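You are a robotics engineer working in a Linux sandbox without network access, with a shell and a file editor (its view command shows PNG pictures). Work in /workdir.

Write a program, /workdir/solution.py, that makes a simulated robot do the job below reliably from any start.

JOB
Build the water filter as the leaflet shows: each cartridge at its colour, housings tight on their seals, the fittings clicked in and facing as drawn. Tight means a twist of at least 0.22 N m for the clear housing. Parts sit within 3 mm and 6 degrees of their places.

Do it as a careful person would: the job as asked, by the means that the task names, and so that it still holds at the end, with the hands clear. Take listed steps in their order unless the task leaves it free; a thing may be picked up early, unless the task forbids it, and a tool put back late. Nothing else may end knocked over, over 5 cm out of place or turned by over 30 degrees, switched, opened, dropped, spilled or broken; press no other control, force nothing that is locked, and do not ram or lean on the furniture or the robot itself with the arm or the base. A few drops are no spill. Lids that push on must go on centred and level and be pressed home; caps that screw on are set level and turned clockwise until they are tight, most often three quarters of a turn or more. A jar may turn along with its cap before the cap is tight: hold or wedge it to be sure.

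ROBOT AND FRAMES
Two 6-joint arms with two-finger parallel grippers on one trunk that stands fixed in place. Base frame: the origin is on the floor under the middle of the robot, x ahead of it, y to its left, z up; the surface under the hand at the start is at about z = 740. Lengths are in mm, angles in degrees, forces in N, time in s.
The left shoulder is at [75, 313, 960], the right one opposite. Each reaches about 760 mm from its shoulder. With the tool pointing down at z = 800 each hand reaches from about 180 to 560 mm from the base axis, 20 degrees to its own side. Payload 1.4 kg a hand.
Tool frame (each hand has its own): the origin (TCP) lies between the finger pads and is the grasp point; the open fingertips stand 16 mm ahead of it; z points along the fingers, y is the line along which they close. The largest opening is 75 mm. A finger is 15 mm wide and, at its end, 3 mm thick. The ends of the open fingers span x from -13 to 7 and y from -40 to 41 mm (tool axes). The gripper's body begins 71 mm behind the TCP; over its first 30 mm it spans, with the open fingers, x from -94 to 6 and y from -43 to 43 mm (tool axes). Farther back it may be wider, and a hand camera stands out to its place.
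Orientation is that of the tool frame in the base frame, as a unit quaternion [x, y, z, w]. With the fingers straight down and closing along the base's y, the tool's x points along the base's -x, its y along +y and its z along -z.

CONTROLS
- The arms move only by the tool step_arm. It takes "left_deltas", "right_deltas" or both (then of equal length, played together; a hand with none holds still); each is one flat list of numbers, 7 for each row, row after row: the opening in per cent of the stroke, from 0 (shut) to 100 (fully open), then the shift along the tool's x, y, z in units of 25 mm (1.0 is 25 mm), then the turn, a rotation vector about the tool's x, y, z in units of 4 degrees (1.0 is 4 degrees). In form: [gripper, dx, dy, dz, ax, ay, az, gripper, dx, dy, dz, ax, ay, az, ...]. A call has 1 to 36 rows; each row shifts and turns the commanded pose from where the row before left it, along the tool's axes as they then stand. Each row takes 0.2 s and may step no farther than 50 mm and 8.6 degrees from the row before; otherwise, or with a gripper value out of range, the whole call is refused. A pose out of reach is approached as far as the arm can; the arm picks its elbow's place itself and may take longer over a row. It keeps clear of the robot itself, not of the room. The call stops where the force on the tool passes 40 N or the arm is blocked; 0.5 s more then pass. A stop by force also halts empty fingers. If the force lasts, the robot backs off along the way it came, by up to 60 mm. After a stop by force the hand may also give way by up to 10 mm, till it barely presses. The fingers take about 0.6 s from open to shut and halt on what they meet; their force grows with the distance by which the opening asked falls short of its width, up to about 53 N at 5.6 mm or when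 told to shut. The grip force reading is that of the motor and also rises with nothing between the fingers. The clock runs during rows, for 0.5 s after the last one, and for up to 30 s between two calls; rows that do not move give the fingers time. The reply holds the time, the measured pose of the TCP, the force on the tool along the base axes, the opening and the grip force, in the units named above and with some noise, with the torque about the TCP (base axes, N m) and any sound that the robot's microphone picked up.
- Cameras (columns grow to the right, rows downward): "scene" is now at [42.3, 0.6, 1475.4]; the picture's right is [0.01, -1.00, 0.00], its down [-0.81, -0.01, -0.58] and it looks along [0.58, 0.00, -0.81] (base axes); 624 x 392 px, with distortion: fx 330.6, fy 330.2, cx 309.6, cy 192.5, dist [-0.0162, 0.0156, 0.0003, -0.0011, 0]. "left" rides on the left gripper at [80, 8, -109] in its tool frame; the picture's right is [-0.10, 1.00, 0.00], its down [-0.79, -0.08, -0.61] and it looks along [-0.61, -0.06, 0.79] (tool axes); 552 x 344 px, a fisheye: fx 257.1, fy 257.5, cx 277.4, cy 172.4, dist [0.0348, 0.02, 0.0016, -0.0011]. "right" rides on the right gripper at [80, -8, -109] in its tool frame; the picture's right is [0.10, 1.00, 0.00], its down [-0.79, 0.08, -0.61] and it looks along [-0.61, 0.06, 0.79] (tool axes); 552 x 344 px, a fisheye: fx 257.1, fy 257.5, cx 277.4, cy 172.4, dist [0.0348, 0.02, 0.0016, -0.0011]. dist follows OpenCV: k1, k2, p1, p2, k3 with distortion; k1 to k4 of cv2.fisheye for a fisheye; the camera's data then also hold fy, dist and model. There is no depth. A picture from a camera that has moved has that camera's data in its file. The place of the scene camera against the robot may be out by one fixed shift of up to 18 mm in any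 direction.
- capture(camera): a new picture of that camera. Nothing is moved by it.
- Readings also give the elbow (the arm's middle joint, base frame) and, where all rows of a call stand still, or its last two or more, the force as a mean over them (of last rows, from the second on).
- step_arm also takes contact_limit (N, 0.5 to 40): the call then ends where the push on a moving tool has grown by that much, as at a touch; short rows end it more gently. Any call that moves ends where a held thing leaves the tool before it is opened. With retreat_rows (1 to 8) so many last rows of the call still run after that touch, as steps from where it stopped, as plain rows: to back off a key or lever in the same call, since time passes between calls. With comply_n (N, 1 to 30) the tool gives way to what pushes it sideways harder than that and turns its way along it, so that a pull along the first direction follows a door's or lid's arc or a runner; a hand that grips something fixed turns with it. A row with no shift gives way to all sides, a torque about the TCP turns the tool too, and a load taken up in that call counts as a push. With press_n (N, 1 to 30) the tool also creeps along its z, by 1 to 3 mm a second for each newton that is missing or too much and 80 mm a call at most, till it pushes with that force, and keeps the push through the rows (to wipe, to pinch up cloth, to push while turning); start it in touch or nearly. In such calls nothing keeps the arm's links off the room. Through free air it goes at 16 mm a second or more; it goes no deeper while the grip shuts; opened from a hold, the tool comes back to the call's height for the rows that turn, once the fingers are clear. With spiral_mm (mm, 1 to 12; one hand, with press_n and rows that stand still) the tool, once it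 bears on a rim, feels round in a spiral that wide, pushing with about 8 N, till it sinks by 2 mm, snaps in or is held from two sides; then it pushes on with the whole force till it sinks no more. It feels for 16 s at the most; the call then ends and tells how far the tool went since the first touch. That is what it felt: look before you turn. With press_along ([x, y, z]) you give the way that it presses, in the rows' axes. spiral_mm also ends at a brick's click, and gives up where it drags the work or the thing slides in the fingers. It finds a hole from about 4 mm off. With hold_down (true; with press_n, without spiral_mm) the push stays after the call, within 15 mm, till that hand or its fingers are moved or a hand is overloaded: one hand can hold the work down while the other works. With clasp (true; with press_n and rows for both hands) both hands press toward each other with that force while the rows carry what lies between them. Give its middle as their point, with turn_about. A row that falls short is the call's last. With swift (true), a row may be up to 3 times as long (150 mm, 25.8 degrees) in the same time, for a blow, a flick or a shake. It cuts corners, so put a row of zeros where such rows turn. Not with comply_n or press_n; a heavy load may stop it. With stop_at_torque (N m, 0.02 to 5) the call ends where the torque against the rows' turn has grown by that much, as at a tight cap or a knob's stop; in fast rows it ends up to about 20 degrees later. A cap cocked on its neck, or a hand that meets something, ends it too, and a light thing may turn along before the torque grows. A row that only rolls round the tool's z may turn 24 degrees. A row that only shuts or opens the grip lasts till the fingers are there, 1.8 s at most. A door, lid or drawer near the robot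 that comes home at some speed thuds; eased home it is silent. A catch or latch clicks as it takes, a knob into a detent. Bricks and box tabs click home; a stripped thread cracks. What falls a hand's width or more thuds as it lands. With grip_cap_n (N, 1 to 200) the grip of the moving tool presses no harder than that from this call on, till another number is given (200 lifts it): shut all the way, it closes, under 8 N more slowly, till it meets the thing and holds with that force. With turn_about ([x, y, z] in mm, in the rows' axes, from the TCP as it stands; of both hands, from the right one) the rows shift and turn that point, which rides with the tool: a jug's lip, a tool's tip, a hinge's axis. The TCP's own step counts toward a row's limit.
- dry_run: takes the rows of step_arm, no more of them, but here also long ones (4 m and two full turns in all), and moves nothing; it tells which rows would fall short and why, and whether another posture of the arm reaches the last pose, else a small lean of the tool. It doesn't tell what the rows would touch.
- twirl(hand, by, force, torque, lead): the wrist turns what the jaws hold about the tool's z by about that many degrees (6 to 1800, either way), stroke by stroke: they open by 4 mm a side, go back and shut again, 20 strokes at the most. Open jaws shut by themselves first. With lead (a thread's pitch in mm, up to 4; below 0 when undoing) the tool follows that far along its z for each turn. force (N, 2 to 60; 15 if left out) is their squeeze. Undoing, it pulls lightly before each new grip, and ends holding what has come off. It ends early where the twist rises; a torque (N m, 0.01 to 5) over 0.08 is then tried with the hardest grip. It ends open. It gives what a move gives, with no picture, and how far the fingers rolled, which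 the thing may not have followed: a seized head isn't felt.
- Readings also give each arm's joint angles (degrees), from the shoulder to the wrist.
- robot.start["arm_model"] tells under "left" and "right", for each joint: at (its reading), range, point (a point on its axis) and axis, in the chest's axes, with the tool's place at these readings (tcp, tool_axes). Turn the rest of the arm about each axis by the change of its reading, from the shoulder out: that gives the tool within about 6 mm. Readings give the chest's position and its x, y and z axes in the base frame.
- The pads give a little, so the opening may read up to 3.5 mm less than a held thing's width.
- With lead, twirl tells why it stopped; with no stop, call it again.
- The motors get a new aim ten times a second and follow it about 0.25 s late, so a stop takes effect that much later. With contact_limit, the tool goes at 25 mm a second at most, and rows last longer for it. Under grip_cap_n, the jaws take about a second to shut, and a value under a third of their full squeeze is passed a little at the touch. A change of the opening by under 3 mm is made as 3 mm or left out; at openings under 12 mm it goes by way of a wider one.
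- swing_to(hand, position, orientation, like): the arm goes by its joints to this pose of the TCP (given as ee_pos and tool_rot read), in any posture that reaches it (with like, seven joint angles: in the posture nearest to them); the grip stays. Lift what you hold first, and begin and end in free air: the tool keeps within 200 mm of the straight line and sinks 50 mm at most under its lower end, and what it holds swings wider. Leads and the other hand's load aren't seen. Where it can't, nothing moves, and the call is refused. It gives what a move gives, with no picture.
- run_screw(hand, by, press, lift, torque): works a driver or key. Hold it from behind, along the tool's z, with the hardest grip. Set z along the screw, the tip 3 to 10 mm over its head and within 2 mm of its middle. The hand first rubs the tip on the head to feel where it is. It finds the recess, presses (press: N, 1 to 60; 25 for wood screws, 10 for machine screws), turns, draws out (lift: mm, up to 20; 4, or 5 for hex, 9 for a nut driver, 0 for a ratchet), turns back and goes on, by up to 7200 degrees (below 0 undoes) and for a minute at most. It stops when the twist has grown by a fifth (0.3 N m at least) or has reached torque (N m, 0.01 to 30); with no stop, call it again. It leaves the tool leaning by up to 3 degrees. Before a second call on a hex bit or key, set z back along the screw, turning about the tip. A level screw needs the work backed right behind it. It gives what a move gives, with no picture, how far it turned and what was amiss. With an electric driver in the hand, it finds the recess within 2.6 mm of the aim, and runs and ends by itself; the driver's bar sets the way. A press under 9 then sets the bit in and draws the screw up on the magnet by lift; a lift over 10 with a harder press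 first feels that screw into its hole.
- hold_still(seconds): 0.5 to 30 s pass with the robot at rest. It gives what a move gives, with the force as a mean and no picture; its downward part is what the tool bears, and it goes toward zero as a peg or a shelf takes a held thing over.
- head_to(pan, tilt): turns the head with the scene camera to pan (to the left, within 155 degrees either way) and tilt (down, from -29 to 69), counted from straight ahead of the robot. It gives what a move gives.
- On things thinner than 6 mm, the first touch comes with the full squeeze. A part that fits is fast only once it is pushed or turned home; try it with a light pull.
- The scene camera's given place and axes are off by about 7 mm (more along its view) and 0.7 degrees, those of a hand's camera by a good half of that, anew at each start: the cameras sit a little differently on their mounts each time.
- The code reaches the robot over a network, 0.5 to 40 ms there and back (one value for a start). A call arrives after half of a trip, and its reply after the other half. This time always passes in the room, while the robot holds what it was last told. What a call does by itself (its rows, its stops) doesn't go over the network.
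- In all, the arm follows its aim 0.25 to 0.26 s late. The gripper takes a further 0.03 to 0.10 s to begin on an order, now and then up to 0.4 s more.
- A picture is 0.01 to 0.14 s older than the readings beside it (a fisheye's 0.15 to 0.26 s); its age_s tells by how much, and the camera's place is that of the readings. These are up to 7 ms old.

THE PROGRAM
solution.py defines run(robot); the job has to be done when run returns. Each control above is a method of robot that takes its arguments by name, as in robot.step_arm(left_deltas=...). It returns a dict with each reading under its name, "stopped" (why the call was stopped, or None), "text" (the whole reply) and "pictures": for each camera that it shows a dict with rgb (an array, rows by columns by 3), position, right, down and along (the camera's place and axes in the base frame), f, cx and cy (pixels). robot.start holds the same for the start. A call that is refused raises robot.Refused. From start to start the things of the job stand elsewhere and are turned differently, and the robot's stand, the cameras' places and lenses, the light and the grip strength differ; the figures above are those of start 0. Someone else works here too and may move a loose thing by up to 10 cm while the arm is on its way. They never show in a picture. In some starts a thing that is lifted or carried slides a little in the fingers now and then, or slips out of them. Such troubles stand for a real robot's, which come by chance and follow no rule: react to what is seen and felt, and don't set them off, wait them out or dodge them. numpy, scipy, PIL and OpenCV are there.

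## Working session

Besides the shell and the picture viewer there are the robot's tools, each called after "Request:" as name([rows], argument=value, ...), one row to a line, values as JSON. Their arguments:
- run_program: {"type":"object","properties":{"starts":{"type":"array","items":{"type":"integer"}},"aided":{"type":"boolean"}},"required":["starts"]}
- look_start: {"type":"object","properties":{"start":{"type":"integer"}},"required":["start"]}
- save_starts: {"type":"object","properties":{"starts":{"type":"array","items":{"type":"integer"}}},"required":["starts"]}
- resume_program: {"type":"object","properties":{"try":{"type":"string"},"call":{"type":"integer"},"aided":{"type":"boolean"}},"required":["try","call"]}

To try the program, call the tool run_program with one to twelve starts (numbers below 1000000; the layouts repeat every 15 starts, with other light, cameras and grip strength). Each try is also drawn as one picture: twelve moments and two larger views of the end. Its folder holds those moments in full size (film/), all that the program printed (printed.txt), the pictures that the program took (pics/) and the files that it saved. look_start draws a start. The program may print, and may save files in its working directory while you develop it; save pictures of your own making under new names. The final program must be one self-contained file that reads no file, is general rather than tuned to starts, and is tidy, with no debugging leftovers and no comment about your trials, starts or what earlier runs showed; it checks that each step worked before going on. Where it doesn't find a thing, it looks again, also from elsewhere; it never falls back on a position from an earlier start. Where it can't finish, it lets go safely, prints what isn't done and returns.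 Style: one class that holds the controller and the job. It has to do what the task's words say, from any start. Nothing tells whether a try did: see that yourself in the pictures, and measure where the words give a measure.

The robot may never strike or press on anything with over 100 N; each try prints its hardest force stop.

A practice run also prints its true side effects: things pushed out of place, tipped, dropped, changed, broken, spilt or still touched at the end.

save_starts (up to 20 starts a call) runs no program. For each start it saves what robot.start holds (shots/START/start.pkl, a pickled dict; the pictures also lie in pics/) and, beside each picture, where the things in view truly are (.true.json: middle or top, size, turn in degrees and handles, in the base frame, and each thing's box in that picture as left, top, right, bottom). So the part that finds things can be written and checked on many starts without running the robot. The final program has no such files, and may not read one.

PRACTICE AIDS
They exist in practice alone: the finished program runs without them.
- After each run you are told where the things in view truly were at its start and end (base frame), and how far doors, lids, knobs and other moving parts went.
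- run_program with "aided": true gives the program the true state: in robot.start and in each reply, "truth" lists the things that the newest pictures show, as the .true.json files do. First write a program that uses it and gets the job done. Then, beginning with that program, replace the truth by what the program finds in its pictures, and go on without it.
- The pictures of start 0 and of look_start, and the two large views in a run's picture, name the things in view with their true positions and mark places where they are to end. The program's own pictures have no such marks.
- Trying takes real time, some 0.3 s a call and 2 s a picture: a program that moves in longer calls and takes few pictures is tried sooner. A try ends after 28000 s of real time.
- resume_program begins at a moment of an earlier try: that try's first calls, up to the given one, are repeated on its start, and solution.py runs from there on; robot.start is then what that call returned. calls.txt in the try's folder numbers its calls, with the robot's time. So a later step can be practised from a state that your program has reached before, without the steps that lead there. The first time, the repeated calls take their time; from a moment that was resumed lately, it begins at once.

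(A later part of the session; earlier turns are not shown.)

```bash
cd /workdir && cat src/n_job.py
```

```text
    def colour_of(self, views, T):
        """The colour of a cartridge at this pose."""
        colours = []
        for view in views:
            pixels = project(view, carry(T, spaced(20 * UP, 85 * UP, 12)))
            colours += list(sample(view.rgb, pixels[None])[0][in_sight(view, pixels)])
        r, g, b = np.median(colours, 0) + 5 if colours else (0, 0, 0)
        return "orange" if r > 1.9 * g else "black" if g < 55 else "white"

    def find(self, kind, views, around, span, heights, yaws):
        """The best seen part of this kind that stands near that pose and is not known yet, or None."""
        poses = [upright(*around[:2, 3], TABLE + z, heading(around[:3, 0]) + yaw) @ pose(turn=(0, kind.droop, 0))
                 for z in heights for yaw in ((0,) if kind.round else yaws)]
        guesses = [T for view in views[1::2] for T in scan(view, kind.model, poses, span, 2.5, 6 + 2 * len(poses))]
        spread = (4, 4, 2, .5, .5, .01 if kind.round else 8)
        known = [part.pose for part in self.parts if part.kind is kind and part.state != "lost"]
        for found in sorted((fit(views, kind.model, T, spread, (4, 3, 2, 2)) for T in guesses), key=lambda f: -f.hits):
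            if found.share < .4 or found.count < 40 or any(np.linalg.norm(gap(found.pose, T)[:2]) < 15 for T in known):
                continue
            if "cartridge" not in kind.name or self.colour_of(views, found.pose) in kind.name:
                self.say("found", kind.name, found.share, found.count, gap(around, found.pose))
                return found.pose
        return None

    def take_stock(self, views):
        """Finds each step's part on its board; one that does not show there counts as lost."""
        self.parts = []
        for name, _ in STEPS:
            kind = KINDS[name]
            board = self.things[kind.hand]
            T = self.find(kind, views[kind.hand], board, 170, [kind.rest], (-15, 0, 15))
            T, state = (board, "lost") if T is None else (T, "loose")
            self.parts.append(Record(kind=kind, pose=T, state=state, turned=0))

    def seek(self, arm, part):
        """Looks for a lost part where it last was, then on its board, on the base and between them."""
        kind, board, base = part.kind, self.things[arm.name], self.things["base"]
        heights = sorted({0, 12, kind.rest, *(place[2] for name, place in STEPS if name == kind.name)})
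        for spot in (part.pose, board, base, nudge(board, gap(board, base) / 2)):
            around = upright(*spot[:2, 3], TABLE + 20, heading(board[:3, 0]))
            views = [self.inspect(arm, around[:3, 3], turn) for turn in (-20, 20)]
            for view in views:
                view.solids = self.solids()
            T = self.find(kind, views, around, 150, heights, (-30, -15, 0, 15, 30))
            if T is not None:
                part.pose, part.state = T, "loose"
                return
        raise Trouble(f"the {kind.name} is not to be found standing anywhere")

    def landmark(self, view, name, held=None):
        """The pose of the base or a board as this picture shows it; if too little shows, the pose known so far."""
        T, model = self.things[name], FIXTURES[name]
        view.solids = self.solids() + (stand(held.pose, held.kind.solids) if held else [])
        if name == "base":
            model = np.concatenate([model, *(put(inverse(T) @ part.pose, part.kind.model) for part in self.parts
                                             if part.state == "set" and "cartridge" in part.kind.name)])
        play = lever(T[:3, 3] - view.camera[:3, 3]) * (2.5, 2.5, 2, .4, .4, .4)
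        found = fit([view], model, T, play @ play.T + np.diag([2, 2, 0, 0, 0, .3]), (8, 6, 4, 3, 2, 2))
        self.say("landmark", name, found.share, found.count, gap(T, found.pose))
        view.drawn = (model, found.pose)
        if found.count > 60 and found.share < .3:
            raise Trouble(f"the {name if name == 'base' else name + ' board'} is not where it was")
        return found.pose if found.count > 15 and found.share > .35 else T

    def locate(self, part, views):
        """Refines a standing part's pose from these pictures, as the last one sees it."""
        kind, view = part.kind, views[-1]
        view.landmark = self.landmark(view, self.ground(part.pose[:3, 3])[0] or kind.hand)
        change = view.landmark @ inverse(views[0].landmark)
        part.pose, views[0].camera = change @ part.pose, change @ views[0].camera
        spread = (3, 3, 1.5, .5, .5, .01 if kind.round else 4)
        view.solids = self.solids(part)
        guess = self.search(view, kind.model, part.pose, 9, 1.5, (0,), spread, 3).pose
        found = fit(views, kind.model, guess, spread, (3, 2, 2), part.pose)
        share = fit([view], kind.model, found.pose, spread, (2, 2)).share
        self.say("locate", kind.name, share, gap(part.pose, found.pose))
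        self.show(view, [(kind.model, found.pose), view.drawn], "locate")
        if share < .36:
            part.state = "lost"
            raise Trouble(f"the {kind.name} is not where it was")
        part.pose = found.pose

    def check_hold(self, arm, view):
        """Makes sure that the hand has its part, and sees how it sits there."""
        part, kind, tool = arm.held, arm.held.kind, self.tool(arm)
        part.pose = tool @ part.in_hand
        if not self.holds(arm):
            raise Trouble(f"the {kind.name} is not in the hand")
        if arm.width < kind.width - 6:    # a squashed seal
            return
        model = np.r_[kind.model, kind.stem]
        about_grip = lever(part.pose[:3, 3] - carry(part.pose, kind.grip))
        play = about_grip @ np.kron(np.eye(2), tool[:3, :3]) * (1.5, .6, 1.5, .7, 1.5, .7)
        found = fit([view], model, part.pose, play @ play.T, (4, 3, 2, 2))
        ahead = unit(tool[:3, 2] * (1, 1, 0))
        ways = np.c_[np.r_[-UP, 0, 0, 0], np.r_[ahead, 0, 0, 0], about_grip[:, 3:] @ np.c_[tool[:3, 1], ahead]]
        slid = found
        for slides in (product(range(0, 25, 3), (-3, 0, 3), range(-10, 11, 5), (0,)),
                       product((0,), (0,), (0,), (-9, -6, -3, 3, 6, 9))):
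            tries = [fit([view], model, nudge(slid.pose, ways @ by), play @ play.T, (3, 2)) for by in slides]
            slid = max(slid, *tries, key=lambda f: f.hits)
        if slid.hits > 1.25 * found.hits + 4:
            self.say("slid", found.share, slid.share)
            play = np.c_[play, ways * (8, 1, 5, 4)]
            found = fit([view], model, slid.pose, play @ play.T, (3, 2, 2, 2), part.pose)
        self.say("in hand", found.share, found.count, gap(part.pose, found.pose), arm.width)
        self.show(view, [(model, found.pose)], "held")
        part.pose, part.in_hand = found.pose, inverse(tool) @ found.pose

    def check_set(self, arm, part, place):
        """Looks at the part on its place. Returns its pose and its seat."""
        kind, view = part.kind, self.look(arm)
        base = self.landmark(view, "base")
        seat = base @ place
        view.solids = self.solids(part)
        lies, spread = [seat], (1.5, 1.5, 2, 1, 1, .01 if kind.round else 3)
        if kind.name == "seal":
            view.solids += stand(base, BASE_SOLIDS)
            lies += [seat @ upright(0, 0, 0, yaw) @ pose(at, (0, angle, 0)) for yaw in range(0, 360, 45)
                     for at, angle in (((0, 0, 6), 13), ((3, 0, 8), 18), ((3, 0, 14), 0))]
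            spread = (1.5, 1.5, 1, 2, 2, .01)
        elif kind.name == "housing":
            lies += [shifted(seat, z * UP) for z in (-THREAD_DEPTH, THREAD_DEPTH)]
        found = max((fit([view], kind.model, T, spread, (4, 3, 2, 2)) for T in lies), key=lambda f: f.hits * f.share)
        self.say("stands", found.share, found.count, gap(seat, found.pose))
        self.show(view, [(kind.model, found.pose), view.drawn], "after")
        if found.share < .3:
            part.state = "lost"
            raise Trouble(f"the {kind.name} is not on its place")
        return found.pose, seat

    # ------------------------------------------------------------ taking

    def holds(self, arm):
        kind = arm.held.kind
        return (23 if kind.name == "seal" else kind.width - 6) < arm.width < kind.width + 5

    def hold_pose(self, kind, T, yaw, pitch):
        """The tool's pose for holding a part that is at T."""
        if kind.round:
            return tool_at(carry(T, kind.grip), yaw, pitch) @ pose((0, 0, -kind.depth))
        return T @ tool_at(kind.grip, 90, pitch) @ pose((0, 0, -kind.depth))

    def backed_off(self, tool, by=50):
        return shifted(tool @ pose((0, 0, -by)), .2 * by * UP)

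    def room_for(self, part, gape, tools):
        """How far the open hand stays from other things, its fingertips aside."""
        points = gripper_points(gape)
        return min(self.clearance(carry(tool, points[points[:, 2] < -11]), part) for tool in tools)

    def best_yaw(self, arm, part, T, pitch, rise):
        """The best way to face a part at T with the hand at this pitch, and its cost."""
        ahead, options = heading(T[:3, 3] - arm.points[0]), []
        for turn in range(-56, 57, 8) if part.kind.round else (0,):
            tool = self.hold_pose(part.kind, T, ahead + turn, pitch)
            poses = [self.backed_off(tool), self.backed_off(tool, 25), tool, shifted(tool, rise * UP)]
            room = self.room_for(part, part.kind.gape, poses)
            if room > 2:
                options.append((abs(turn) / 10 + max(0, 15 - room) ** 2 / 8, ahead + turn, poses))
        for bent, extra in ((58, 0), (50, 3), (38, 8)):
            for cost, yaw, poses in sorted(options, key=lambda option: option[0]):
                if self.reaches(arm, poses, bent):
                    return cost + extra, yaw
        return np.inf, None

    def plan(self, arm, part, goal):
        """How the hand is to hold the part where it is and at its goal."""
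        kind, options = part.kind, []
        for i, pitch in enumerate(kind.pitches):
            there, yaw_there = self.best_yaw(arm, part, goal, pitch, kind.entry + 22)
            here, yaw_here = self.best_yaw(arm, part, part.pose, pitch, 40) if there < np.inf else (np.inf, 0)
            options.append(Record(cost=here + there + i, pitch=pitch, pick=yaw_here, put=yaw_there))
        best = min(options, key=lambda option: option.cost)
        if best.cost == np.inf:
            raise Trouble(f"the {kind.name} cannot be reached")
        return best

    def grasp(self, arm, part, goal):
        """Closes the hand on the part, in a way that suits its goal too."""
        kind = part.kind
        arm.opening = kind.gape
        views = [self.inspect(arm, carry(part.pose, (0, 0, kind.solids[0][3] / 2)))]
        self.locate(part, views)
        way = part.way = self.plan(arm, part, goal)
        self.say("plan", kind.name, way)
        self.travel(arm, self.backed_off(self.hold_pose(kind, part.pose, way.pick, way.pitch)))
        self.locate(part, views + [self.look(arm)])
        T = part.pose @ pose((0, 0, 7)) @ pose(turn=(0, -kind.droop, 0)) @ pose((0, 0, -7))
        T = upright(*T[:3, 3], heading(T[:3, 0]))
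        tool = self.hold_pose(kind, T, way.pick, way.pitch)
        tool = shifted(tool, max(0, self.ground(T[:3, 3])[1] - carry(tool, FINGERTIP)[2]) * UP)
        self.move(arm, self.backed_off(tool, 10), step=12)
        self.move(arm, tool, step=5)
        miss = self.settle(arm, tool, .7)
        if miss > 4:
            raise Trouble(f"the hand does not get to the {kind.name}")
        self.grip(arm, 0, kind.squeeze)
        self.say("gripped", miss, gap(tool, self.tool(arm)), arm.width, self.reply[arm.name + "_finger_force"])
        part.origin, part.in_hand, part.state, arm.held = T, inverse(self.tool(arm)) @ T, "held", part
        part.in_hand[1, 3] -= carry(part.in_hand, kind.grip)[1]
        self.send(arm, [arm.joints])
        if not self.holds(arm):
            raise Trouble(f"the hand has missed the {kind.name}")

    def lift(self, arm):
        self.move(arm, shifted(self.tool(arm), 32 * UP), step=4)
        self.check_hold(arm, self.look(arm))

    # ------------------------------------------------------------ putting

    def tool_for(self, arm, T):
        """The tool's pose that brings the held part to T."""
        part = arm.held
        tool = T @ inverse(part.in_hand)
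        if part.kind.round:
            tool = T @ upright(0, 0, 0, wrap(part.way.put + 90 - heading(tool[:3, 1]))) @ inverse(part.in_hand)
        return tool

    def height(self, arm, seat):
        """How high the held part is over the seat."""
        return (self.tool(arm) @ arm.held.in_hand)[2, 3] - seat[2, 3]

    def aim_at(self, arm, place):
        """Looks at the held part and the base. Returns the part's seat as seen from here."""
        view = self.look(arm)
        self.check_hold(arm, view)
        base = self.landmark(view, "base", arm.held)
        self.show(view, [view.drawn, (arm.held.kind.model, arm.held.pose)], "hover")
        return base @ place

    def bring(self, arm, place):
        """Carries the held part to just over its place. Returns its seat."""
        kind, seat = arm.held.kind, self.things["base"] @ place
        self.travel(arm, self.tool_for(arm, shifted(seat, (kind.entry + 26) * UP)))
        if kind.name == "seal":
            self.move(arm, self.tool_for(arm, shifted(seat, 21 * UP)), step=4, rest=3)
        else:
            self.check_hold(arm, self.look(arm))
            self.move(arm, self.tool_for(arm, shifted(seat, (kind.entry + 13) * UP)), step=6)
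        return self.aim_at(arm, place)

    def sink(self, arm, line, depth):
        """Lets the held part straight down from the tool pose line. Tells whether it got that deep."""
        for down in (*np.arange(6, depth, 4), depth + 2):
            self.move(arm, shifted(line, -down * UP), step=1.3, rest=1)
            if self.tool(arm)[2, 3] > line[2, 3] - down + 3.5:
                break
        for push in (0, *arm.held.kind.pushes):
            if push:
                self.follow(arm, [self.tool(arm)], push=push, rest=2)
            short = depth - (line[2, 3] - self.tool(arm)[2, 3]) + FLEX * push
            self.say("  sink", push, short, gap(line, self.tool(arm))[:2], self.F(arm), self.tr(arm.held.kind.name))
            if short < 3:
                return np.linalg.norm(gap(line, self.tool(arm))[:2]) < 8
        return False

    def lower(self, arm, seat, place):
        """Lets the held part down on its seat, feeling about for the way in where it lands on a rim."""
        kind = arm.held.kind
        axes = upright(0, 0, 0, heading(self.tool(arm)[:3, 2]))
        for hop in HOPS:
            line = self.tool_for(arm, shifted(seat, carry(axes, (*np.multiply(hop, kind.hop), kind.entry + 3))))
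            self.move(arm, line, step=4)
            miss = self.settle(arm, line, .25 * kind.hop, 2, arm.held.in_hand[:3, 3])
            self.say("over", hop, miss, self.height(arm, seat) - kind.entry, self.tr(kind.name))
            if self.sink(arm, line, min(kind.entry, 14) + 3):
                break
            self.send(arm, [arm.joints])
            self.move(arm, shifted(self.tool(arm), (kind.entry + 7 - self.height(arm, seat)) * UP), step=3)
            seat = self.aim_at(arm, place)
        else:
            raise Trouble(f"the {kind.name} does not go on")
        if kind.entry > 30:
            line = self.tool_for(arm, shifted(seat, 12 * UP))
            self.move(arm, line, step=6)
            self.settle(arm, line, .8, 3, arm.held.in_hand[:3, 3], 5)
            self.sink(arm, line, 12)
        self.follow(arm, [self.tool(arm)], push=3, rest=2)
        self.say("seated", self.height(arm, seat), self.F(arm), self.tr(kind.name))
        if self.height(arm, seat) > 7:
            raise Trouble(f"the {kind.name} does not go all the way down")

    def lay_seal(self, arm, seat):
        """Works the held seal down over its neck."""
        start = np.clip(self.height(arm, seat), 13, 18)
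        self.settle(arm, self.tool_for(arm, shifted(seat, start * UP)), .6, 2.5, arm.held.in_hand[:3, 3], 5)
        self.say("over", gap(seat, self.tool(arm) @ arm.held.in_hand), self.tr("seal"))
        self.follow(arm, [self.tool_for(arm, shifted(seat, z * UP)) for z in np.linspace(start, 4.5, 19)], sway=.55)
        self.move(arm, self.tool_for(arm, shifted(seat, 4 * UP)), rest=1)

    def ease_seal(self, arm, part, T, seat):
        """Draws the edge of a seal that rests on its neck outwards, then presses both its sides down."""
        circle = carry(T, 25.2 * spokes(72) + 4 * UP)
        spot = circle[np.argmin(np.linalg.norm((circle - seat[:3, 3])[:, :2], axis=1) - .3 * circle[:, 2])]
        outward = unit((spot - seat[:3, 3]) * (1, 1, 0))
        if np.linalg.norm(gap(seat, T)[:2]) > 1.2 or tilt(T) > 15:
            self.stroke(arm, part.way, 0, spot - outward, -3 * UP, 7 * outward - 5 * UP)
        self.stroke(arm, part.way, 47, carry(seat, 12 * UP), -11 * UP)
        arm.opening = part.kind.gape
        self.move(arm, self.backed_off(self.hold_pose(part.kind, seat, part.way.put, part.way.pitch)), step=10, rest=2)

    def stroke(self, arm, way, opening, spot, *shifts):
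        """Sets the fingertips, so far open, down on the spot and leads them to these shifts from it."""
        tool = tool_at(spot, way.put, way.pitch) @ pose(-FINGERTIP)
        self.grip(arm, opening)
        self.move(arm, shifted(tool, 25 * UP), step=12)
        self.move(arm, shifted(tool, 4 * UP), step=5)
        self.settle(arm, shifted(tool, 4 * UP), .7, 2, FINGERTIP)
        self.move(arm, *(shifted(tool, by) for by in shifts), step=1.2, rest=1)
        self.say("stroked", self.tr("seal"), self.F(arm))
        self.move(arm, shifted(self.tool(arm), 25 * UP), step=8)

    def click_home(self, arm):
        """Pushes the held fitting down harder and harder. Tells whether it was heard to click."""
        tool = self.tool(arm)
        with suppress(Stopped):
            for force in range(8, 37, 4):
                if "snap" not in self.heard:
                    self.follow(arm, [tool], push=force, rest=2)
                    self.say("push", force, gap(tool, self.tool(arm)), self.F(arm), self.tr(arm.held.kind.name), self.heard)
        self.send(arm, [arm.joints], rest=1)
        return "snap" in self.heard

    def let_go(self, arm, T, state):
        part = arm.held
        self.grip(arm, part.kind.gape)
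        part.pose, part.state, arm.held = T, state, None
        self.move(arm, self.backed_off(self.tool(arm)), step=12)

    # ------------------------------------------------------------ screwing

    def strokes_for(self, part):
        """The hand, pitch and range of yaw that give the longest stroke about a housing's axis."""
        options = []
        for arm, pitch in product(self.arms.values(), (30, 37, 44, 51)):
            ahead, run = heading(part.pose[:3, 3] - arm.points[0]), []
            for yaw in ahead + np.arange(-50, 51, 10):
                tool = self.hold_pose(KNOB, part.pose, yaw, pitch)
                poses = [tool, self.backed_off(tool, 30)]
                run = run + [yaw] if self.reaches(arm, poses, 55) and self.room_for(part, KNOB.gape, poses) > 9 else []
                if len(run) > 3:
                    options.append((len(run) - pitch / 20 + (arm.name == "right"), arm, pitch, run[-1], run[0]))
        if not options:
            raise Trouble("no hand can turn the housing")
        return max(options, key=lambda option: option[0])[1:]

    def twist(self, arm, poses):
        """Turns the held knob through these poses. Tells whether the twist ended it."""
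        try:
            self.follow(arm, poses, push=3, rest=1, stop_at_torque=TIGHT_TORQUE)
        except Stopped as why:
            if "torque" not in str(why):
                raise
            return True
        return False

    def screw_tight(self, part):
        """Turns the housing clockwise by its knob until it is tight twice running. Returns the hand that did it."""
        arm, pitch, first, last = self.strokes_for(part)
        self.say("strokes", arm.name, pitch, first, last)
        self.clear_way(arm)
        arm.opening = KNOB.gape

        def at(yaw, lift=0):
            return shifted(self.hold_pose(KNOB, part.pose, yaw, pitch), lift * UP)

        def yaw_now():
            return first + wrap(heading(self.tool(arm)[:3, 1]) - 90 - first)

        self.locate(part, [self.inspect(arm, carry(part.pose, 90 * UP))])
        self.travel(arm, self.backed_off(at(first), 30))
        top = part.pose[2, 3] + THREAD_DEPTH * min(part.turned / THREAD_TURN, 1)
        tight, most = 0, part.turned + 2 * THREAD_TURN
        while tight < 2:
            if part.turned > most:
                raise Trouble("the housing does not get tight")
            self.move(arm, at(first), step=5)
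            miss = self.settle(arm, at(first), 1.2, 2)
            self.grip(arm, 0)
            self.say("regrip", miss, gap(at(first), self.tool(arm)), arm.width, self.tr("housing"))
            if abs(arm.width - KNOB.width) > 4:
                raise Trouble("the housing's knob is not in the hand")
            while tight < 2 and yaw_now() > last + 10:
                begin = yaw_now()
                stopped = self.twist(arm, [at(yaw) for yaw in np.arange(begin - 4, min(last, begin - 17), -4)])
                tight = stopped + (stopped and tight > 0 and begin - yaw_now() < 8)
                part.turned += max(begin - yaw_now(), 20 * (not stopped))
                self.say("stroke", begin - yaw_now(), part.turned, tight, self.tr("housing"), self.M(arm), self.heard)
                if not stopped:
                    break
            part.pose[2, 3] = top - THREAD_DEPTH * min(part.turned / THREAD_TURN, 1)
            self.send(arm, [arm.joints])
            self.grip(arm, KNOB.gape)
            if tight < 2:
                self.follow(arm, [at(yaw, 6) for yaw in np.linspace(yaw_now(), first, 15)])
        self.move(arm, self.backed_off(self.tool(arm)), step=12)
        return arm

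    # ------------------------------------------------------------ the job

    def clear_way(self, arm):
        """Takes the other hand aside."""
        for other in self.arms.values():
            if other is not arm and self.tool(other)[1, 3] * other.side < 400:
                self.park(other)

    def put_on(self, arm, part, place):
        """Takes the part from wherever it is to its place and leaves it there."""
        kind, goal = part.kind, self.things["base"] @ place
        self.clear_way(arm)
        if part.state == "lost":
            self.seek(arm, part)
        in_socket = kind.clicks and part.state == "loose" and np.linalg.norm(gap(part.pose, goal)[:3]) < 5
        if part.state == "loose":
            self.grasp(arm, part, goal)
            if not in_socket:
                self.lift(arm)
        if kind.name == "seal":
            self.lay_seal(arm, self.bring(arm, place))
        elif in_socket:
            self.move(arm, self.tool_for(arm, upright(*part.pose[:3, 3], heading(goal[:3, 0]))), turn=1)
        else:
            self.lower(arm, self.bring(arm, place), place)
        if kind.clicks and not self.click_home(arm):
            self.let_go(arm, goal, "loose")
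            raise Trouble(f"the {kind.name} does not click")
        self.let_go(arm, goal, "set")

    def install(self, part, place):
        """Does what is left of one step of the leaflet, and checks it."""
        kind, arm = part.kind, self.arms[part.kind.hand]
        if part.state == "set":
            self.clear_way(arm)
            self.travel(arm, self.backed_off(self.hold_pose(kind, part.pose, part.way.put, part.way.pitch)))
        else:
            self.put_on(arm, part, place)
        T, seat = self.check_set(arm, part, place)
        if kind.name == "seal":
            for _ in range(2):
                if T[2, 3] - seat[2, 3] > 3.5 or tilt(T) > 8:
                    self.ease_seal(arm, part, T, seat)
                    T, seat = self.check_set(arm, part, place)
        elif kind.name == "housing" and self.screw:
            T, seat = self.check_set(self.screw_tight(part), part, place @ pose(-THREAD_DEPTH * UP))
        if T[2, 3] - seat[2, 3] > 4.5 and part.turned < .75 * THREAD_TURN:
            raise Trouble(f"the {kind.name} is not all the way down")
        if not kind.round and abs(gap(seat, T)[5]) > 6:
            part.pose, part.state = T, "loose"
            raise Trouble(f"the {kind.name} does not face as drawn")
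        self.say("DONE", kind.name, self.tr(kind.name), self.heard)

    def withdraw(self, arm):
        """Takes the hand up and aside, with its part if it still has it."""
        self.relax(arm)
        self.send(arm, [], rest=3)
        part = arm.held
        if part and not self.holds(arm):
            part.pose, part.state, arm.held = self.tool(arm) @ part.in_hand, "lost", None
            self.grip(arm, part.kind.gape)
        elif not part and arm.opening < 50:
            self.grip(arm, KNOB.gape)
        tool = self.tool(arm)
        self.move(arm, self.highest(arm, tool, min(tool[2, 3] + 120, TABLE + 260)), step=8)
        self.park(arm)

    def persist(self, action, *arguments):
        """Tries the action again and again, each time from a fresh look with the hands aside."""
        for attempt in range(TRIES):
            try:
                if attempt:
                    for arm in self.arms.values():
                        self.withdraw(arm)
                    self.survey()
                return action(*arguments)
            except (Trouble, self.robot.Refused) as why:
                trouble = Trouble(why)
                self.say("TROUBLE", why)
        raise trouble

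    def finish(self):
        """Puts a part that is still held back where it was taken, and the hands aside."""
        for arm in self.arms.values():
            if arm.held and self.holds(arm):
                arm.held.way.put, origin = arm.held.way.pick, arm.held.origin
                self.travel(arm, self.tool_for(arm, shifted(origin, 35 * UP)))
                self.sink(arm, self.tool(arm), self.height(arm, origin))
                self.let_go(arm, origin, "loose")
            self.withdraw(arm)

    def next_part(self, name):
        """The part of this kind to take next: the one nearest to the middle."""
        return min((part for part in self.parts if part.kind.name == name and part.state != "set"),
                   key=lambda part: (part.state == "lost", abs(part.pose[1, 3])))

    def build(self):
        todo = list(STEPS)
        try:
            self.persist(self.get_bearings)
            self.checkpoint("s0")
            while todo:
                name, place = todo[0]
                self.heard = ""
                self.persist(self.install, self.next_part(name), pose(place))
                del todo[0]
                self.checkpoint(f"s{len(STEPS) - len(todo)}")
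        except Trouble as why:
            print(f"Stopped because {why}. Not done: {', '.join(name for name, _ in todo)}.")
        try:
            self.persist(self.finish)
        except Trouble as why:
            print(f"The hands are not clear because {why}.")
```

```bash
cd /workdir && cat src/m_class.py
```

```text
class Trouble(Exception):
    """A step did not work."""


class Stopped(Trouble):
    """The robot ended a move early."""


class FilterBuilder:
    def __init__(self, robot):
        self.robot = robot
        self.arms = {hand: make_arm(robot.start, hand) for hand in ("left", "right")}
        self.sightings = []
        self.things = {name: upright(480, y, TABLE, -90) for name, y in (("base", 0), ("left", 340), ("right", -340))}
        self.surveyed = {}
        self.parts = []
        self.heard = ""
        self.read(robot.start)

    # ------------------------------------------------------------ moving

    def read(self, reply):
        self.reply = reply
        self.heard += reply.get("heard") or ""
        for arm in self.arms.values():
            joints = np.array(reply[arm.name + "_joint angles"])[JOINTS]
            T, J = jacobian(arm, joints)
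            finer = np.linalg.solve(J[:3] @ J[:3].T + 12 * np.eye(3), reply[arm.name + "_ee_pos"] - T[:3, 3])
            joints = joints + J[:3].T @ finer
            arm.way = np.where(np.abs(joints - arm.joints) > .15, np.sign(joints - arm.joints), arm.way)
            arm.joints, arm.width = joints, reply[arm.name + "_width"]

    def true_joints(self, arm):
        return arm.joints + misreading(arm.errors, weight_torques(arm, arm.joints), arm.way)

    def tool(self, arm):
        """Where the tool truly is."""
        return chain(arm.true, self.true_joints(arm))[0]

    def readings_for(self, arm, poses):
        """What the joints will read when the tool is at each of these poses."""
        joints, out = self.true_joints(arm), []
        for T in poses:
            joints, miss = solve(arm.true, T, joints)
            if miss > 3:
                raise Trouble(f"the {arm.name} arm cannot reach {T[:3, 3].round()}")
            out.append(joints - misreading(arm.errors, weight_torques(arm, joints), arm.way))
        return out

    def send(self, arm, aims, rest=0, **options):
        """Plays the motors' aims, given as joint angles."""
        rows, last = [], chain(arm, arm.aim)[0]
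        for aim in aims:
            for T in between(last, chain(arm, aim)[0], 45, 8):
                step = gap(np.eye(4), inverse(last) @ T)
                rows.append([arm.opening / .75, *step[:3] / 25, *step[3:] / 4])
                arm.aim, last = aim, T
        rows += [[arm.opening / .75, 0, 0, 0, 0, 0, 0]] * rest
        for i in range(0, len(rows), 36):
            deltas = {arm.name + "_deltas": np.ravel(rows[i:i + 36]).tolist()}
            self.read(self.robot.step_arm(**deltas, **options))
            if self.reply["stopped"]:
                why = self.reply["stopped"]
                self.relax(arm)
                raise Stopped(why)
        if np.abs(arm.aim - arm.joints).max() > 16:
            self.relax(arm)
            raise Stopped(f"the {arm.name} arm does not follow")

    def relax(self, arm):
        """Puts the motors' aim where the arm is."""
        T = chain(arm, arm.joints)[0]
        arm.aim = arm.joints
        self.read(self.robot.swing_to(hand=arm.name, position=T[:3, 3].tolist(),
                                      orientation=Rotation.from_matrix(T[:3, :3]).as_quat().tolist()))

    def follow(self, arm, poses, push=0, sway=0, rest=0, **options):
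        """Leads the tool through the poses, making up for friction, pushing down and swaying the wrist."""
        aims, last, way = [], arm.joints, np.zeros(6)
        push -= arm.held.kind.weight if arm.held else 0
        point = arm.held.in_hand[:3, 3] if arm.held else np.zeros(3)
        for i, joints in enumerate(self.readings_for(arm, poses)):
            joints[3:5] += sway * np.array([-np.sin(i), .7 * np.cos(i)])
            way = np.clip(way + (joints - last) / .15, -1, 1)
            aims.append(joints + FRICTION * way + pushing_lag(arm, joints, point, push))
            last = joints
        self.send(arm, aims, rest, **options)

    def move(self, arm, *poses, step=30, turn=6, **options):
        path = [self.tool(arm)]
        for T in poses:
            path += between(path[-1], T, step, turn)
        self.follow(arm, path[1:], **options)

    def settle(self, arm, T, within=.6, height=2.5, about=(0, 0, 0), tries=10):
        """Creeps up on the pose until the tool's point about is there, at last with the wrist alone."""
        for attempt in range(tries + 1):
            now, J = jacobian(arm.true, self.true_joints(arm))
            error = np.r_[carry(T, about) - carry(now, about), gap(now, T)[3:]]
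            miss = np.linalg.norm(error[:2])
            if attempt == tries or (miss < within and abs(error[2]) < height and np.abs(error[3:]).max() < 1.2):
                return miss
            J = lever(carry(now, about) - now[:3, 3]) @ J
            weights = np.array([1, 1, within / height, .5, .5, .5])
            for free in ([3, 4, 5], [0, 3, 4, 5], [0, 2, 3, 4, 5], [0, 1, 2, 3, 4, 5]):
                step = np.zeros(6)
                step[free] = np.linalg.lstsq((J * weights[:, None])[:, free], error * weights, rcond=None)[0]
                if np.linalg.norm((error - J @ step) * weights) < .8 * within:
                    break
            step, way, lag = np.clip(step, -2, 2), np.sign(step), arm.aim - arm.joints
            onward = np.clip(lag * way, .7 * FRICTION, FRICTION + 1.5) * way
            self.send(arm, [np.where(np.abs(step) > .03, arm.joints + step + onward, arm.joints + .5 * lag)], rest=1)

    def grip(self, arm, opening, force=200):
        arm.opening = float(np.clip(opening, 0, 75))
        self.send(arm, [], rest=2, grip_cap_n=force)

    # ------------------------------------------------------------ keeping clear

    def solids(self, but=None):
        """The parts that stand about, as upright cylinders (x, y, z0, z1, r)."""
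        return [solid for part in self.parts if part is not but and part.state in ("loose", "set")
                for solid in stand(part.pose, part.kind.solids)]

    def clearance(self, points, but=None):
        """The least distance of these points from the table and all that is on it."""
        least = points[:, 2].min() - TABLE
        for name, size in SIZES.items():
            outside = np.abs(carry(inverse(self.things[name]), points)) - size
            least = min(least, (np.linalg.norm(np.maximum(outside, 0), axis=1) + np.minimum(outside.max(1), 0)).min())
        for x, y, z0, z1, r in self.solids(but) + stand(self.things["base"], BASE_SOLIDS):
            a, b = np.hypot(points[:, 0] - x, points[:, 1] - y) - r, np.maximum(points[:, 2] - z1, z0 - points[:, 2])
            least = min(least, (np.hypot(np.maximum(a, 0), np.maximum(b, 0)) + np.minimum(np.maximum(a, b), 0)).min())
        return least

    def ground(self, point):
        """The fixture under this point (None for the bare table) and the height of its top."""
        for name, size in SIZES.items():
            if np.all(np.abs(carry(inverse(self.things[name]), point))[:2] < size[:2]):
                return name, TABLE + size[2]
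        return None, TABLE

    def reaches(self, arm, poses, bent=36):
        """Whether the arm takes all these poses with its elbow so far bent and room left in every joint."""
        joints = np.array([0, 35, 80, 20, 90, 0.0])
        for T in poses:
            joints, miss = solve(arm.true, T, joints)
            if miss > .5 or joints[2] < bent or np.abs(joints[:, None] - arm.limits).min() < 4 or meets_trunk(arm, joints):
                return False
        return True

    def highest(self, arm, T, level):
        """T raised to the level, or as near to it as the arm reaches."""
        for z in np.arange(level, T[2, 3], -15):
            if self.reaches(arm, [shifted(T, (z - T[2, 3]) * UP)]):
                return shifted(T, (z - T[2, 3]) * UP)
        return T

    def travel(self, arm, goal):
        """Goes up, across and down to the goal, as low as is clear with what the hand holds."""
        self.relax(arm)
        here, points = self.tool(arm), gripper_points(max(arm.width, arm.opening))
        if arm.held:
            load = [r * spokes(10) + (x, y, z) for x, y, z0, z1, r in arm.held.kind.solids
                    for z in np.linspace(z0, z1, 2 + int((z1 - z0) / 30))]
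            points = np.r_[points, carry(arm.held.in_hand, np.concatenate(load))]
        best = 4, None
        for rise, detour in sorted(product(range(0, 260, 20), (0, 70, 140)), key=sum):
            level = max(here[2, 3], goal[2, 3]) + rise
            lane = []
            for T in (here, goal):
                inward = (arm.points[0] - T[:3, 3]) * (1, 1, 0)
                by = np.clip(np.linalg.norm(inward) - 300, 0, detour)
                lane.append(shifted(T, (level - T[2, 3]) * UP + by * unit(inward)))
            if not self.reaches(arm, [lane[0], nudge(lane[0], gap(*lane) / 2), lane[1]]):
                continue
            route = [self.highest(arm, here, level), *lane, self.highest(arm, goal, level)]
            room = min(self.clearance(carry(T, points)) for a, b in zip(route, route[1:]) for T in between(a, b, 20))
            if room > best[0]:
                best = room, route
            if room > 20:
                break
        route = best[1]
        if route is None:
            raise Trouble(f"the {arm.name} arm has no clear way to {goal[:3, 3].round()}")
        if route[0][2, 3] - here[2, 3] > 10:
            self.move(arm, route[0])
        self.move(arm, *route[1:])
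        if route[-1][2, 3] - goal[2, 3] > 1:
            self.move(arm, goal, step=20)

    def park(self, arm):
        self.travel(arm, tool_at((320, 430 * arm.side, 1000), 20 * arm.side, 30))

    # ------------------------------------------------------------ seeing

    def picture(self, camera):
        return self.robot.capture(camera=camera)["pictures"][camera]

    def look(self, arm):
        self.send(arm, [], rest=1)
        tool = self.tool(arm)
        view = make_view(self.picture(arm.name), tool @ arm.seat)
        view.hidden = gripper_cover(view, tool, arm.width)
        return view

    def overview(self):
        picture = self.picture("scene")
        camera = pose(picture["position"])
        camera[:3, :3] = Rotation.from_matrix(np.transpose([picture[k] for k in ("right", "down", "along")])).as_matrix()
        return make_view(picture, camera)

    def viewpoint(self, arm, target, distance, yaw=0, pitch=10, lean=0):
        """The tool pose that shows the target clear of the fingers, from that far."""
        T = tool_at((0, 0, 0), yaw, pitch, lean)
        return shifted(T, target - carry(T, arm.camera[:3, 3] + distance * unit((-.33, -.04 * arm.side, .94))))

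    def inspect(self, arm, target, turn=0):
        """A picture of the target from as steeply above as the arm safely gets."""
        yaw, points = heading(target - arm.points[0]) + turn, gripper_points(75)
        for distance, pitch in sorted(product(range(220, 400, 30), range(0, 60, 10)), key=lambda c: c[0] + 4 * c[1]):
            T = self.viewpoint(arm, target, distance, yaw, pitch)
            if T[2, 3] > TABLE + 190 and self.clearance(carry(T, points)) > 25 and self.reaches(arm, [T], 45):
                self.travel(arm, T)
                return self.look(arm)
        raise Trouble(f"the {arm.name} hand cannot look at {target.round()}")

    def search(self, view, model, T, span, step, yaws, spread, keep=5, lifts=(0,), reaches=(6, 4, 3, 2, 2)):
        """The best fit of the model near T."""
        poses = scan(view, model, [nudge(T, (0, 0, z, 0, 0, yaw)) for yaw in yaws for z in lifts], span, step, keep)
        return max((fit([view], model, guess, spread, reaches) for guess in poses), key=lambda found: found.hits)

    def survey(self):
        """Finds the base and the boards with the scene camera, and follows any that has been moved since."""
        missing = dict(SIZES)
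        for head in (None, (0, 45), (20, 55), (-20, 55)):
            if head:
                self.read(self.robot.head_to(pan=head[0], tilt=head[1]))
            view = self.overview()
            for name in list(missing):
                before = self.surveyed.get(name, self.things[name])
                found = self.search(view, FIXTURES[name], before, 170, 5, range(-32, 33, 4), (10, 10, .01, .01, .01, 5))
                self.say("survey", name, found.share, gap(before, found.pose))
                if found.share < .3:
                    continue
                del missing[name]
                if name not in self.surveyed or np.abs(gap(before, found.pose) * (1, 1, 0, 0, 0, 2)).max() > 10:
                    self.surveyed[name] = upright(*found.pose[:2, 3], TABLE, heading(found.pose[:3, 0]))
                    self.shift_fixture(name, self.surveyed[name] @ inverse(before))
            if not missing:
                return
        if len(self.surveyed) < len(SIZES):
            raise Trouble("the base and both boards are not all in sight")

    def shift_fixture(self, name, change):
        for part in self.parts:
            if self.ground(part.pose[:3, 3])[0] == name:
                part.pose = change @ part.pose
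        self.things[name] = change @ self.things[name]

    def seat_camera(self, arm):
        """Finds how the camera sits on the hand from the outline of the fingers."""
        self.move(arm, tool_at((330, 300 * arm.side, 990), 0, 15), tool_at((450, 300 * arm.side, 1000), 0, 60), rest=1)
        view, model = make_view(self.picture(arm.name), arm.camera), finger_model(arm.width)
        spread, rest = (3, 3, 3, .35, .35, .35), np.eye(4)
        tries = [fit([view], model, pose((.8 * a, b, .6 * a)), spread, (4, 3), rest)
                 for a, b in product((-10, -5, 0, 5, 10), repeat=2)]
        found = fit([view], model, max(tries, key=lambda f: f.hits).pose, spread, (3, 2, 2), rest)
        self.sightings.append(sighting(arm, arm.camera, found, None))
        calibrate(list(self.arms.values()), self.sightings, self.things)

    def sight(self, arm, name, x, distance, yaw, pitch, lean):
        """Looks at the base or a board from one more side and improves the calibration."""
        T = self.things[name]
        target = carry(T, (x * arm.side, -10, 20))
        self.move(arm, self.viewpoint(arm, target, distance, yaw * arm.side, pitch, lean * arm.side))
        view = self.look(arm)
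        view.joints, view.way = arm.joints, arm.way
        found = self.search(view, FIXTURES[name], T, 42, 3, (-6, -3, 0, 3, 6), (20, 20, 20, 5, 5, 5), 8, (-15, 0, 15),
                            (10, 8, 6, 4, 3, 2, 2))
        self.say("sight", name, found.share, found.count)
        if found.share > .35:
            self.sightings.append(sighting(arm, view.camera, found, name))
            calibrate(list(self.arms.values()), self.sightings, self.things)
        return view

    def get_bearings(self):
        """Calibrates both arms against the base and the boards, and finds the parts."""
        self.sightings, views = [], {}
        for arm in self.arms.values():
            self.move(arm, tool_at((260, 440 * arm.side, 990)))
        self.survey()
        for hand, arm in self.arms.items():
            self.seat_camera(arm)
            views[hand] = [self.sight(arm, name or hand, *place) for name, *place in CALIBRATION_VIEWS][-4:]
            self.move(arm, tool_at((260, 440 * arm.side, 990)))
        self.say("misfits", np.round([s.misfit for s in self.sightings], 1))
        for hand, arm in self.arms.items():
            if sum(s.arm is arm and s.misfit < 8 for s in self.sightings) < 8:
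                raise Trouble(f"the {hand} hand's pictures do not agree")
            for view in views[hand]:
                joints = view.joints + misreading(arm.errors, weight_torques(arm, view.joints), view.way)
                view.camera = chain(arm.true, joints)[0] @ arm.seat
        self.take_stock(views)
```

```bash
cd /workdir && cat src/a_geo.py src/b_shape.py src/c_parts.py
```

```text
"""Builds the three-stage water filter with two arms, guided by the cameras.

Lengths are in mm, angles in degrees, forces in N and torques in N m. Poses are
4 x 4 matrices. Things are found by fitting models of their outlines to the
edges in a picture; the arms are calibrated against the filter base.
"""
from contextlib import suppress
from itertools import product
from types import SimpleNamespace as Record

import cv2
import numpy as np
from scipy import ndimage
from scipy.spatial.transform import Rotation

# ---------------------------------------------------------------- geometry

UP = np.array([0.0, 0.0, 1.0])


def unit(v):
    v = np.asarray(v, float)
    return v / (np.linalg.norm(v, axis=-1, keepdims=True) + 1e-12)


def pose(at=(0, 0, 0), turn=(0, 0, 0)):
    """The pose with this place and this rotation vector."""
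    T = np.eye(4)
    T[:3, :3] = cv2.Rodrigues(np.radians(np.asarray(turn, float)))[0]
    T[:3, 3] = at
    return T


def upright(x, y, z, yaw=0.0):
    return pose((x, y, z), (0, 0, yaw))


def inverse(T):
    return np.linalg.inv(T)


def carry(T, points):
    return np.asarray(points, float) @ T[:3, :3].T + T[:3, 3]


def nudge(T, step):
    """T shifted by step[:3] and turned about its own origin by step[3:], in the outer axes."""
    out = pose(turn=step[3:]) @ T
    out[:3, 3] = T[:3, 3] + step[:3]
    return out


def shifted(T, by):
    return nudge(T, np.r_[by, 0, 0, 0])


def gap(A, B):
    """The step for which nudge(A, step) is B."""
    turn = Rotation.from_matrix(B[:3, :3] @ A[:3, :3].T).as_rotvec()
    return np.r_[B[:3, 3] - A[:3, 3], np.degrees(turn)]


def heading(v):
    return np.degrees(np.arctan2(v[1], v[0]))


def wrap(angle, period=360.0):
    return (angle + period / 2) % period - period / 2


def tilt(T):
    return np.degrees(np.arccos(np.clip(T[2, 2], -1, 1)))


def tool_at(at, yaw=0.0, pitch=0.0, lean=0.0):
    """A tool pose: fingers down, raised by pitch towards yaw, and leant about that direction."""
    return (upright(*at, yaw) @ pose(turn=(lean, 0, 0)) @ pose(turn=(0, -pitch, 0))
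            @ np.diag([-1.0, 1.0, -1.0, 1.0]))


def between(A, B, step=25.0, turn=5.0):
    """Evenly spaced poses from just after A up to B."""
    d = gap(A, B)
    n = int(max(1, np.ceil(np.linalg.norm(d[:3]) / step), np.ceil(np.linalg.norm(d[3:]) / turn)))
    return [nudge(A, d * i / n) for i in range(1, n + 1)]


# ---------------------------------------------------------------- outline models
#
# A model is a table with one row for each bit of outline: a point, its tangent, the
# direction in which the edge faces, the radius by which it is rounded, how nearly the
# outline's normal must agree with that direction to be seen, and a colour cue. A cue
# weighs the step of log(r, g, b) from the outside to the inside; "any" takes its size.

CUES = {"any": (0, 0, 0), "bright": (.33, .33, .33), "dark": (-.33, -.33, -.33),
        "blue": (-.6, 0, .6), "orange": (.6, 0, -.6), "red": (1, -1.4, .4),
        "ungreen": (1.3, -1.5, .2)}
CUE_WEIGHTS = np.array(list(CUES.values()), np.float32)


def bits(points, tangent, facing, radius, limit, cue, both_ways=True):
    n = len(points)
    rows = np.c_[points, np.broadcast_to(unit(tangent), (n, 3)), np.broadcast_to(unit(facing), (n, 3)),
                 np.tile([radius, limit, list(CUES).index(cue)], (n, 1))]
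    if not both_ways:
        return rows
    back = rows.copy()
    back[:, 3:6] *= -1
    return np.r_[rows, back]


def spaced(a, b, n):
    return np.asarray(a, float) + np.outer((np.arange(n) + .5) / n, np.subtract(b, a))


def spokes(n):
    a = (np.arange(n) + .5) * 2 * np.pi / n
    return np.c_[np.cos(a), np.sin(a), 0 * a]


def rim(z, r, side, cue, n=36, fillet=0.0):
    """The upper (side 1) or lower (side -1) rim of a cylinder, where it is an outline."""
    d = spokes(n)
    return bits((r - fillet) * d + (z - side * fillet) * UP, np.cross(UP, d), d + side * UP, fillet, .72, cue)


def ring(z, r, cue, n=24, facing=0):
    """A circle drawn on a face; with facing 1 or -1, only its half nearer to that side of the view."""
    d = spokes(n)
    return bits(r * d + z * UP, np.cross(UP, d), d + .6 * facing * UP, 0, .55 if facing else -2, cue, False)


def tube(a, b, r, cue, n):
    return bits(spaced(a, b, n), np.subtract(b, a), UP, r, -2, cue)


def wall(z0, z1, r, cue, n):
    return tube(z0 * UP, z1 * UP, r, cue, n)


def cylinder(z0, z1, r, cue, n=36, fillet=0.0):
    sides = max(1, int(round((z1 - z0) * n / (2 * np.pi * r) / 1.5)))
    return np.r_[rim(z1, r, 1, cue, n, fillet), rim(z0, r, -1, cue, n), wall(z0 + 1, z1 - 1 - fillet, r, cue, sides)]


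def hoop(z, outer, inner, thickness, cue, n=40):
    """A flat ring with rounded edges."""
    d, r = spokes(n), thickness / 2
    return np.concatenate([bits(radius * d + z * UP, np.cross(UP, d), side * d, r, 0, cue)
                           for radius, side in ((outer - r, 1), (inner + r, -1))])


def bend(z, r, tube_radius, cue):
    """An arc of straight tubes that rises from the z axis and comes down at x = 2 r."""
    a = np.radians(np.arange(180, -31, -30))
    corners = np.c_[r + r * np.cos(a), 0 * a, z + r * np.sin(a)]
    return np.concatenate([tube(p, q, tube_radius, cue, 3) for p, q in zip(corners, corners[1:])])


def sides_of(a, b, z):
    corners = np.array([[-a, -b, z], [a, -b, z], [a, b, z], [-a, b, z]], float)
    return zip(corners, np.roll(corners, -1, 0))


def patch(z, a, b, cue):
    return np.concatenate([bits(spaced(p, q, int(np.linalg.norm(q - p) / 4)), q - p, UP, 0, -2, cue, False)
                           for p, q in sides_of(a, b, z)])


def slab(z, a, b, side, fillet, cue):
    return np.concatenate([bits(spaced(p, q, int(np.linalg.norm(q - p) / 8)), q - p,
                                np.cross(unit(q - p), UP) + side * UP, fillet, .72, cue)
                           for p, q in sides_of(a - fillet, b - fillet, z - side * fillet)])


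def put(T, *models):
    """The models joined and moved by T."""
    rows = np.concatenate(models)
    return np.c_[carry(T, rows[:, :3]), rows[:, 3:6] @ T[:3, :3].T, rows[:, 6:9] @ T[:3, :3].T, rows[:, 9:]]


def stand(T, solids):
    """Upright cylinders (x, y, z0, z1, r) of a thing, with the thing at T."""
    ends = [carry(T, [(x, y, z0), (x, y, z1)]) for x, y, z0, z1, _ in solids]
    return [(*end[:, :2].mean(0), *np.sort(end[:, 2]), solid[4]) for end, solid in zip(ends, solids)]


# ---------------------------------------------------------------- the kit
#
# A part's frame has its origin in the middle of its lower end and z along its axis. Like
# the base's, its x points to the right and its y to the back when it faces as drawn.

TABLE = 740.0
DECK, NECK_TOP, SOCKET_TOP = 32.0, 46.0, 46.6
NECKS = (-85.0, 0.0, 85.0)
SOCKETS = {"elbow": (-160, 30), "gauge": (-160, -28), "spout": (160, 30), "wheel": (160, -28)}

BASE = np.concatenate([
    slab(DECK, 190.2, 55, 1, 4.2, "ungreen"), slab(3.8, 190.2, 55, -1, 4.2, "ungreen"),
    put(pose((0, -42.5, 0)), patch(DECK, 17.7, 5.9, "dark")),
    put(pose((85, -42.5, 0)), patch(DECK, 17.8, 6.3, "orange")),
    *(put(pose((x, 0, 0)), cylinder(NECK_TOP, 60, 6.1, "blue", 15, 3.7), ring(44.3, 22, "bright", 27, -1))
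      for x in NECKS),
    *(put(pose((*SOCKETS[name], 0)), rim(DECK, 10.1, -1, "dark", 21), wall(33, 44, 10.1, "dark", 4),
          ring(SOCKET_TOP, 4.8, "dark", 12)) for name in ("elbow", "gauge", "spout")),
    put(pose((*SOCKETS["wheel"], 0)), wall(49, 55, 3.8, "orange", 3), ring(45.5, 11.4, "dark", 23, -1))])

BASE_SOLIDS = [*((x, 0, DECK, top, r) for x in NECKS for top, r in ((NECK_TOP, 22), (60, 6))),
               *((x, y, DECK, SOCKET_TOP, 10) for x, y in SOCKETS.values()), (*SOCKETS["wheel"], DECK, 57, 4)]

# The base and each hand's board of parts: half their length and width, and their height.
SIZES = {"base": (190, 55, DECK), "left": (120, 135, 12), "right": (120, 110, 12)}
FIXTURES = {name: BASE if name == "base" else np.r_[slab(z, a, b, 1, 2, "orange"), slab(0, a, b, -1, 2, "orange")]
            for name, (a, b, z) in SIZES.items()}
CALIBRATION_VIEWS = (  # the thing (None: the hand's board), x on it, distance, yaw, pitch and lean for the left hand
    ("base", -20, 330, -20, 15, 0), ("base", -70, 230, 0, 15, 0), ("base", -30, 230, -45, 25, 0),
    ("base", 60, 230, -45, 40, 0), ("base", 30, 240, -20, 35, 0), ("base", 0, 260, -20, 25, -15),
    ("base", 0, 260, -30, 20, 20), ("base", 0, 330, -10, 40, 0),
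    (None, 0, 360, 30, 25, 0), (None, 0, 380, 0, 30, 0), (None, 0, 360, -35, 20, 0), (None, 0, 370, 0, 10, 0))


def cartridge(cue, radius):
    model = np.r_[rim(100, radius, 1, cue, fillet=1.5), rim(0, radius, -1, cue, fillet=2), wall(3, 97, radius, cue, 20)]
    return dict(model=model, hand="left", rest=12, grip=(0, 0, 78), squeeze=25, width=37, gape=62, entry=14, hop=4,
                pitches=(40, 45, 35, 50, 55), solids=[(0, 0, 0, 100, 19)])


def stem(cue):
    return np.r_[wall(1, 10, 4.8, cue, 3), rim(.6, 4.8, -1, cue, 14)]


# For each kind of part: its outline, and that of the stem which shows only in the hand; the hand
# that takes it and its height at rest over the table; the point to grip, how far the pads' middle
# stays short of it, the width there, the opening beforehand and the force; the hand's pitches in
# the order of preference; the height over its seat at which it begins to go on, the step for
# feeling about there and the pushes that ease it on; its bulk as upright cylinders.
ACROSS, FRONT = pose(turn=(0, -90, 0)), pose(turn=(90, 0, 0))
USUAL = dict(round=True, clicks=False, stem=BASE[:0], droop=0, depth=3, squeeze=200, weight=0, entry=12.6, hop=2,
             pushes=(2, 4))
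KINDS = {name: Record(**{**USUAL, "name": name, **facts}) for name, facts in {
    "seal": dict(
        model=hoop(2, 27.9, 22.7, 4, "red"),
        hand="left", rest=20, grip=(0, 0, 2), depth=9, width=56, gape=72, squeeze=6, pitches=(30, 20, 40, 50),
        entry=14, solids=[(0, 0, 0, 4, 28)]),
    "white cartridge": cartridge("any", 19),
    "black cartridge": cartridge("dark", 18.6),
    "orange cartridge": cartridge("red", 18.8),
    "housing": dict(
        model=np.r_[rim(0, 27.2, -1, "blue", 48), wall(2, 9, 27.2, "blue", 3), wall(16, 105, 26, "any", 16),
                    ring(110.7, 26.4, "blue", 48, -1), rim(114, 26.4, 1, "blue", 48),
                    wall(119, 131, 16.4, "blue", 4), rim(132, 16.4, 1, "blue", 30), ring(132.8, 16, "any", 30, -1)],
        hand="right", rest=12, grip=(0, 0, 84), depth=4, width=52, gape=68, weight=1, pitches=(40, 45, 35, 50, 55),
        entry=104, hop=5, solids=[(0, 0, 0, 116, 27.5), (0, 0, 116, 134, 17)]),
    "spout": dict(
        model=np.r_[rim(14.5, 9.1, -1, "any", 20), wall(16, 42, 9.1, "any", 8), ring(45, 9.1, "any", 20, -1),
                    wall(52, 112, 4.3, "any", 16), bend(114.3, 28, 4.3, "any")],
        stem=stem("any"), round=False, clicks=True, droop=2.6,
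        hand="right", rest=14, grip=(28, 0, 110), width=65, gape=75, pitches=(20, 25),
        solids=[(0, 0, 0, 50, 9.5), (0, 0, 50, 125, 4), (12, 0, 122, 144, 9), (29, 0, 135, 148, 10),
                (46, 0, 122, 144, 9), (56, 0, 98, 125, 5)]),
    "elbow": dict(
        model=np.r_[rim(41.5, 9, 1, "any", 24), ring(41.5, 9, "any", 24, -1), wall(16, 40, 9, "any", 8),
                    rim(14.6, 9, -1, "any", 24),
                    put(pose((0, 0, 34.4)) @ ACROSS, wall(11, 21, 8, "any", 4), cylinder(22.5, 26, 5.7, "blue", 16))],
        stem=stem("any"), round=False, clicks=True,
        hand="left", rest=14, grip=(-8.5, 0, 35), width=34, gape=50, pitches=(20, 30, 40),
        solids=[(0, 0, 0, 44, 9), (-17, 0, 26, 43, 9)]),
    "gauge": dict(
        model=np.r_[wall(15, 23, 8.3, "orange", 3), rim(14, 8.3, -1, "orange", 20),
                    put(pose((0, 0, 46)) @ FRONT, rim(-8.5, 19.5, -1, "dark"), wall(-7, 7, 19.5, "dark", 4),
                        ring(8.8, 18.3, "bright", 36), ring(9.3, 1.7, "dark", 6))],
        stem=stem("orange"), round=False, clicks=True,
        hand="left", rest=14, grip=(0, 0, 46), width=39, gape=56, pitches=(30, 20, 40),
        solids=[(0, 0, 0, 66, 10), (-11, 0, 30, 62, 10), (11, 0, 30, 62, 10)]),
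    "wheel": dict(
        model=np.r_[rim(0, 10.5, -1, "blue", 24), wall(1, 12, 10.5, "blue", 3), rim(14, 16.2, -1, "blue"),
                    wall(15, 24, 16.2, "blue", 3), rim(25, 15.4, 1, "any"), ring(25, 15.4, "any", 36, -1)],
        clicks=True, hand="right", rest=12, grip=(0, 0, 19), depth=7, width=33, gape=54, pitches=(20, 30, 40),
        entry=11, pushes=(2, 4, 7, 10, 13, 16), solids=[(0, 0, 0, 25, 17)]),
}.items()}
KNOB = Record(**{**vars(KINDS["housing"]), "grip": (0, 0, 128), "depth": 9, "width": 33, "gape": 56})

STEPS = [  # the leaflet's steps: what goes where on the base
    *(("seal", (x, 0, DECK)) for x in NECKS[::-1]),
    *((colour + " cartridge", (x, 0, NECK_TOP)) for colour, x in zip(("orange", "black", "white"), NECKS[::-1])),
    *(("housing", (x, 0, 42)) for x in NECKS),
    *((name, (*SOCKETS[name], z)) for name, z in (("spout", 34), ("elbow", 34), ("wheel", 46), ("gauge", 34)))]
THREAD_DEPTH, THREAD_TURN, TIGHT_TORQUE = 6.0, 730.0, .35
HOPS = [(0, 0), (1, 0), (-1, 0), (0, 1), (0, -1), (2, 0), (-2, 0), (1, 1), (-1, -1), (1, -1), (-1, 1)]
TRIES = 6
```

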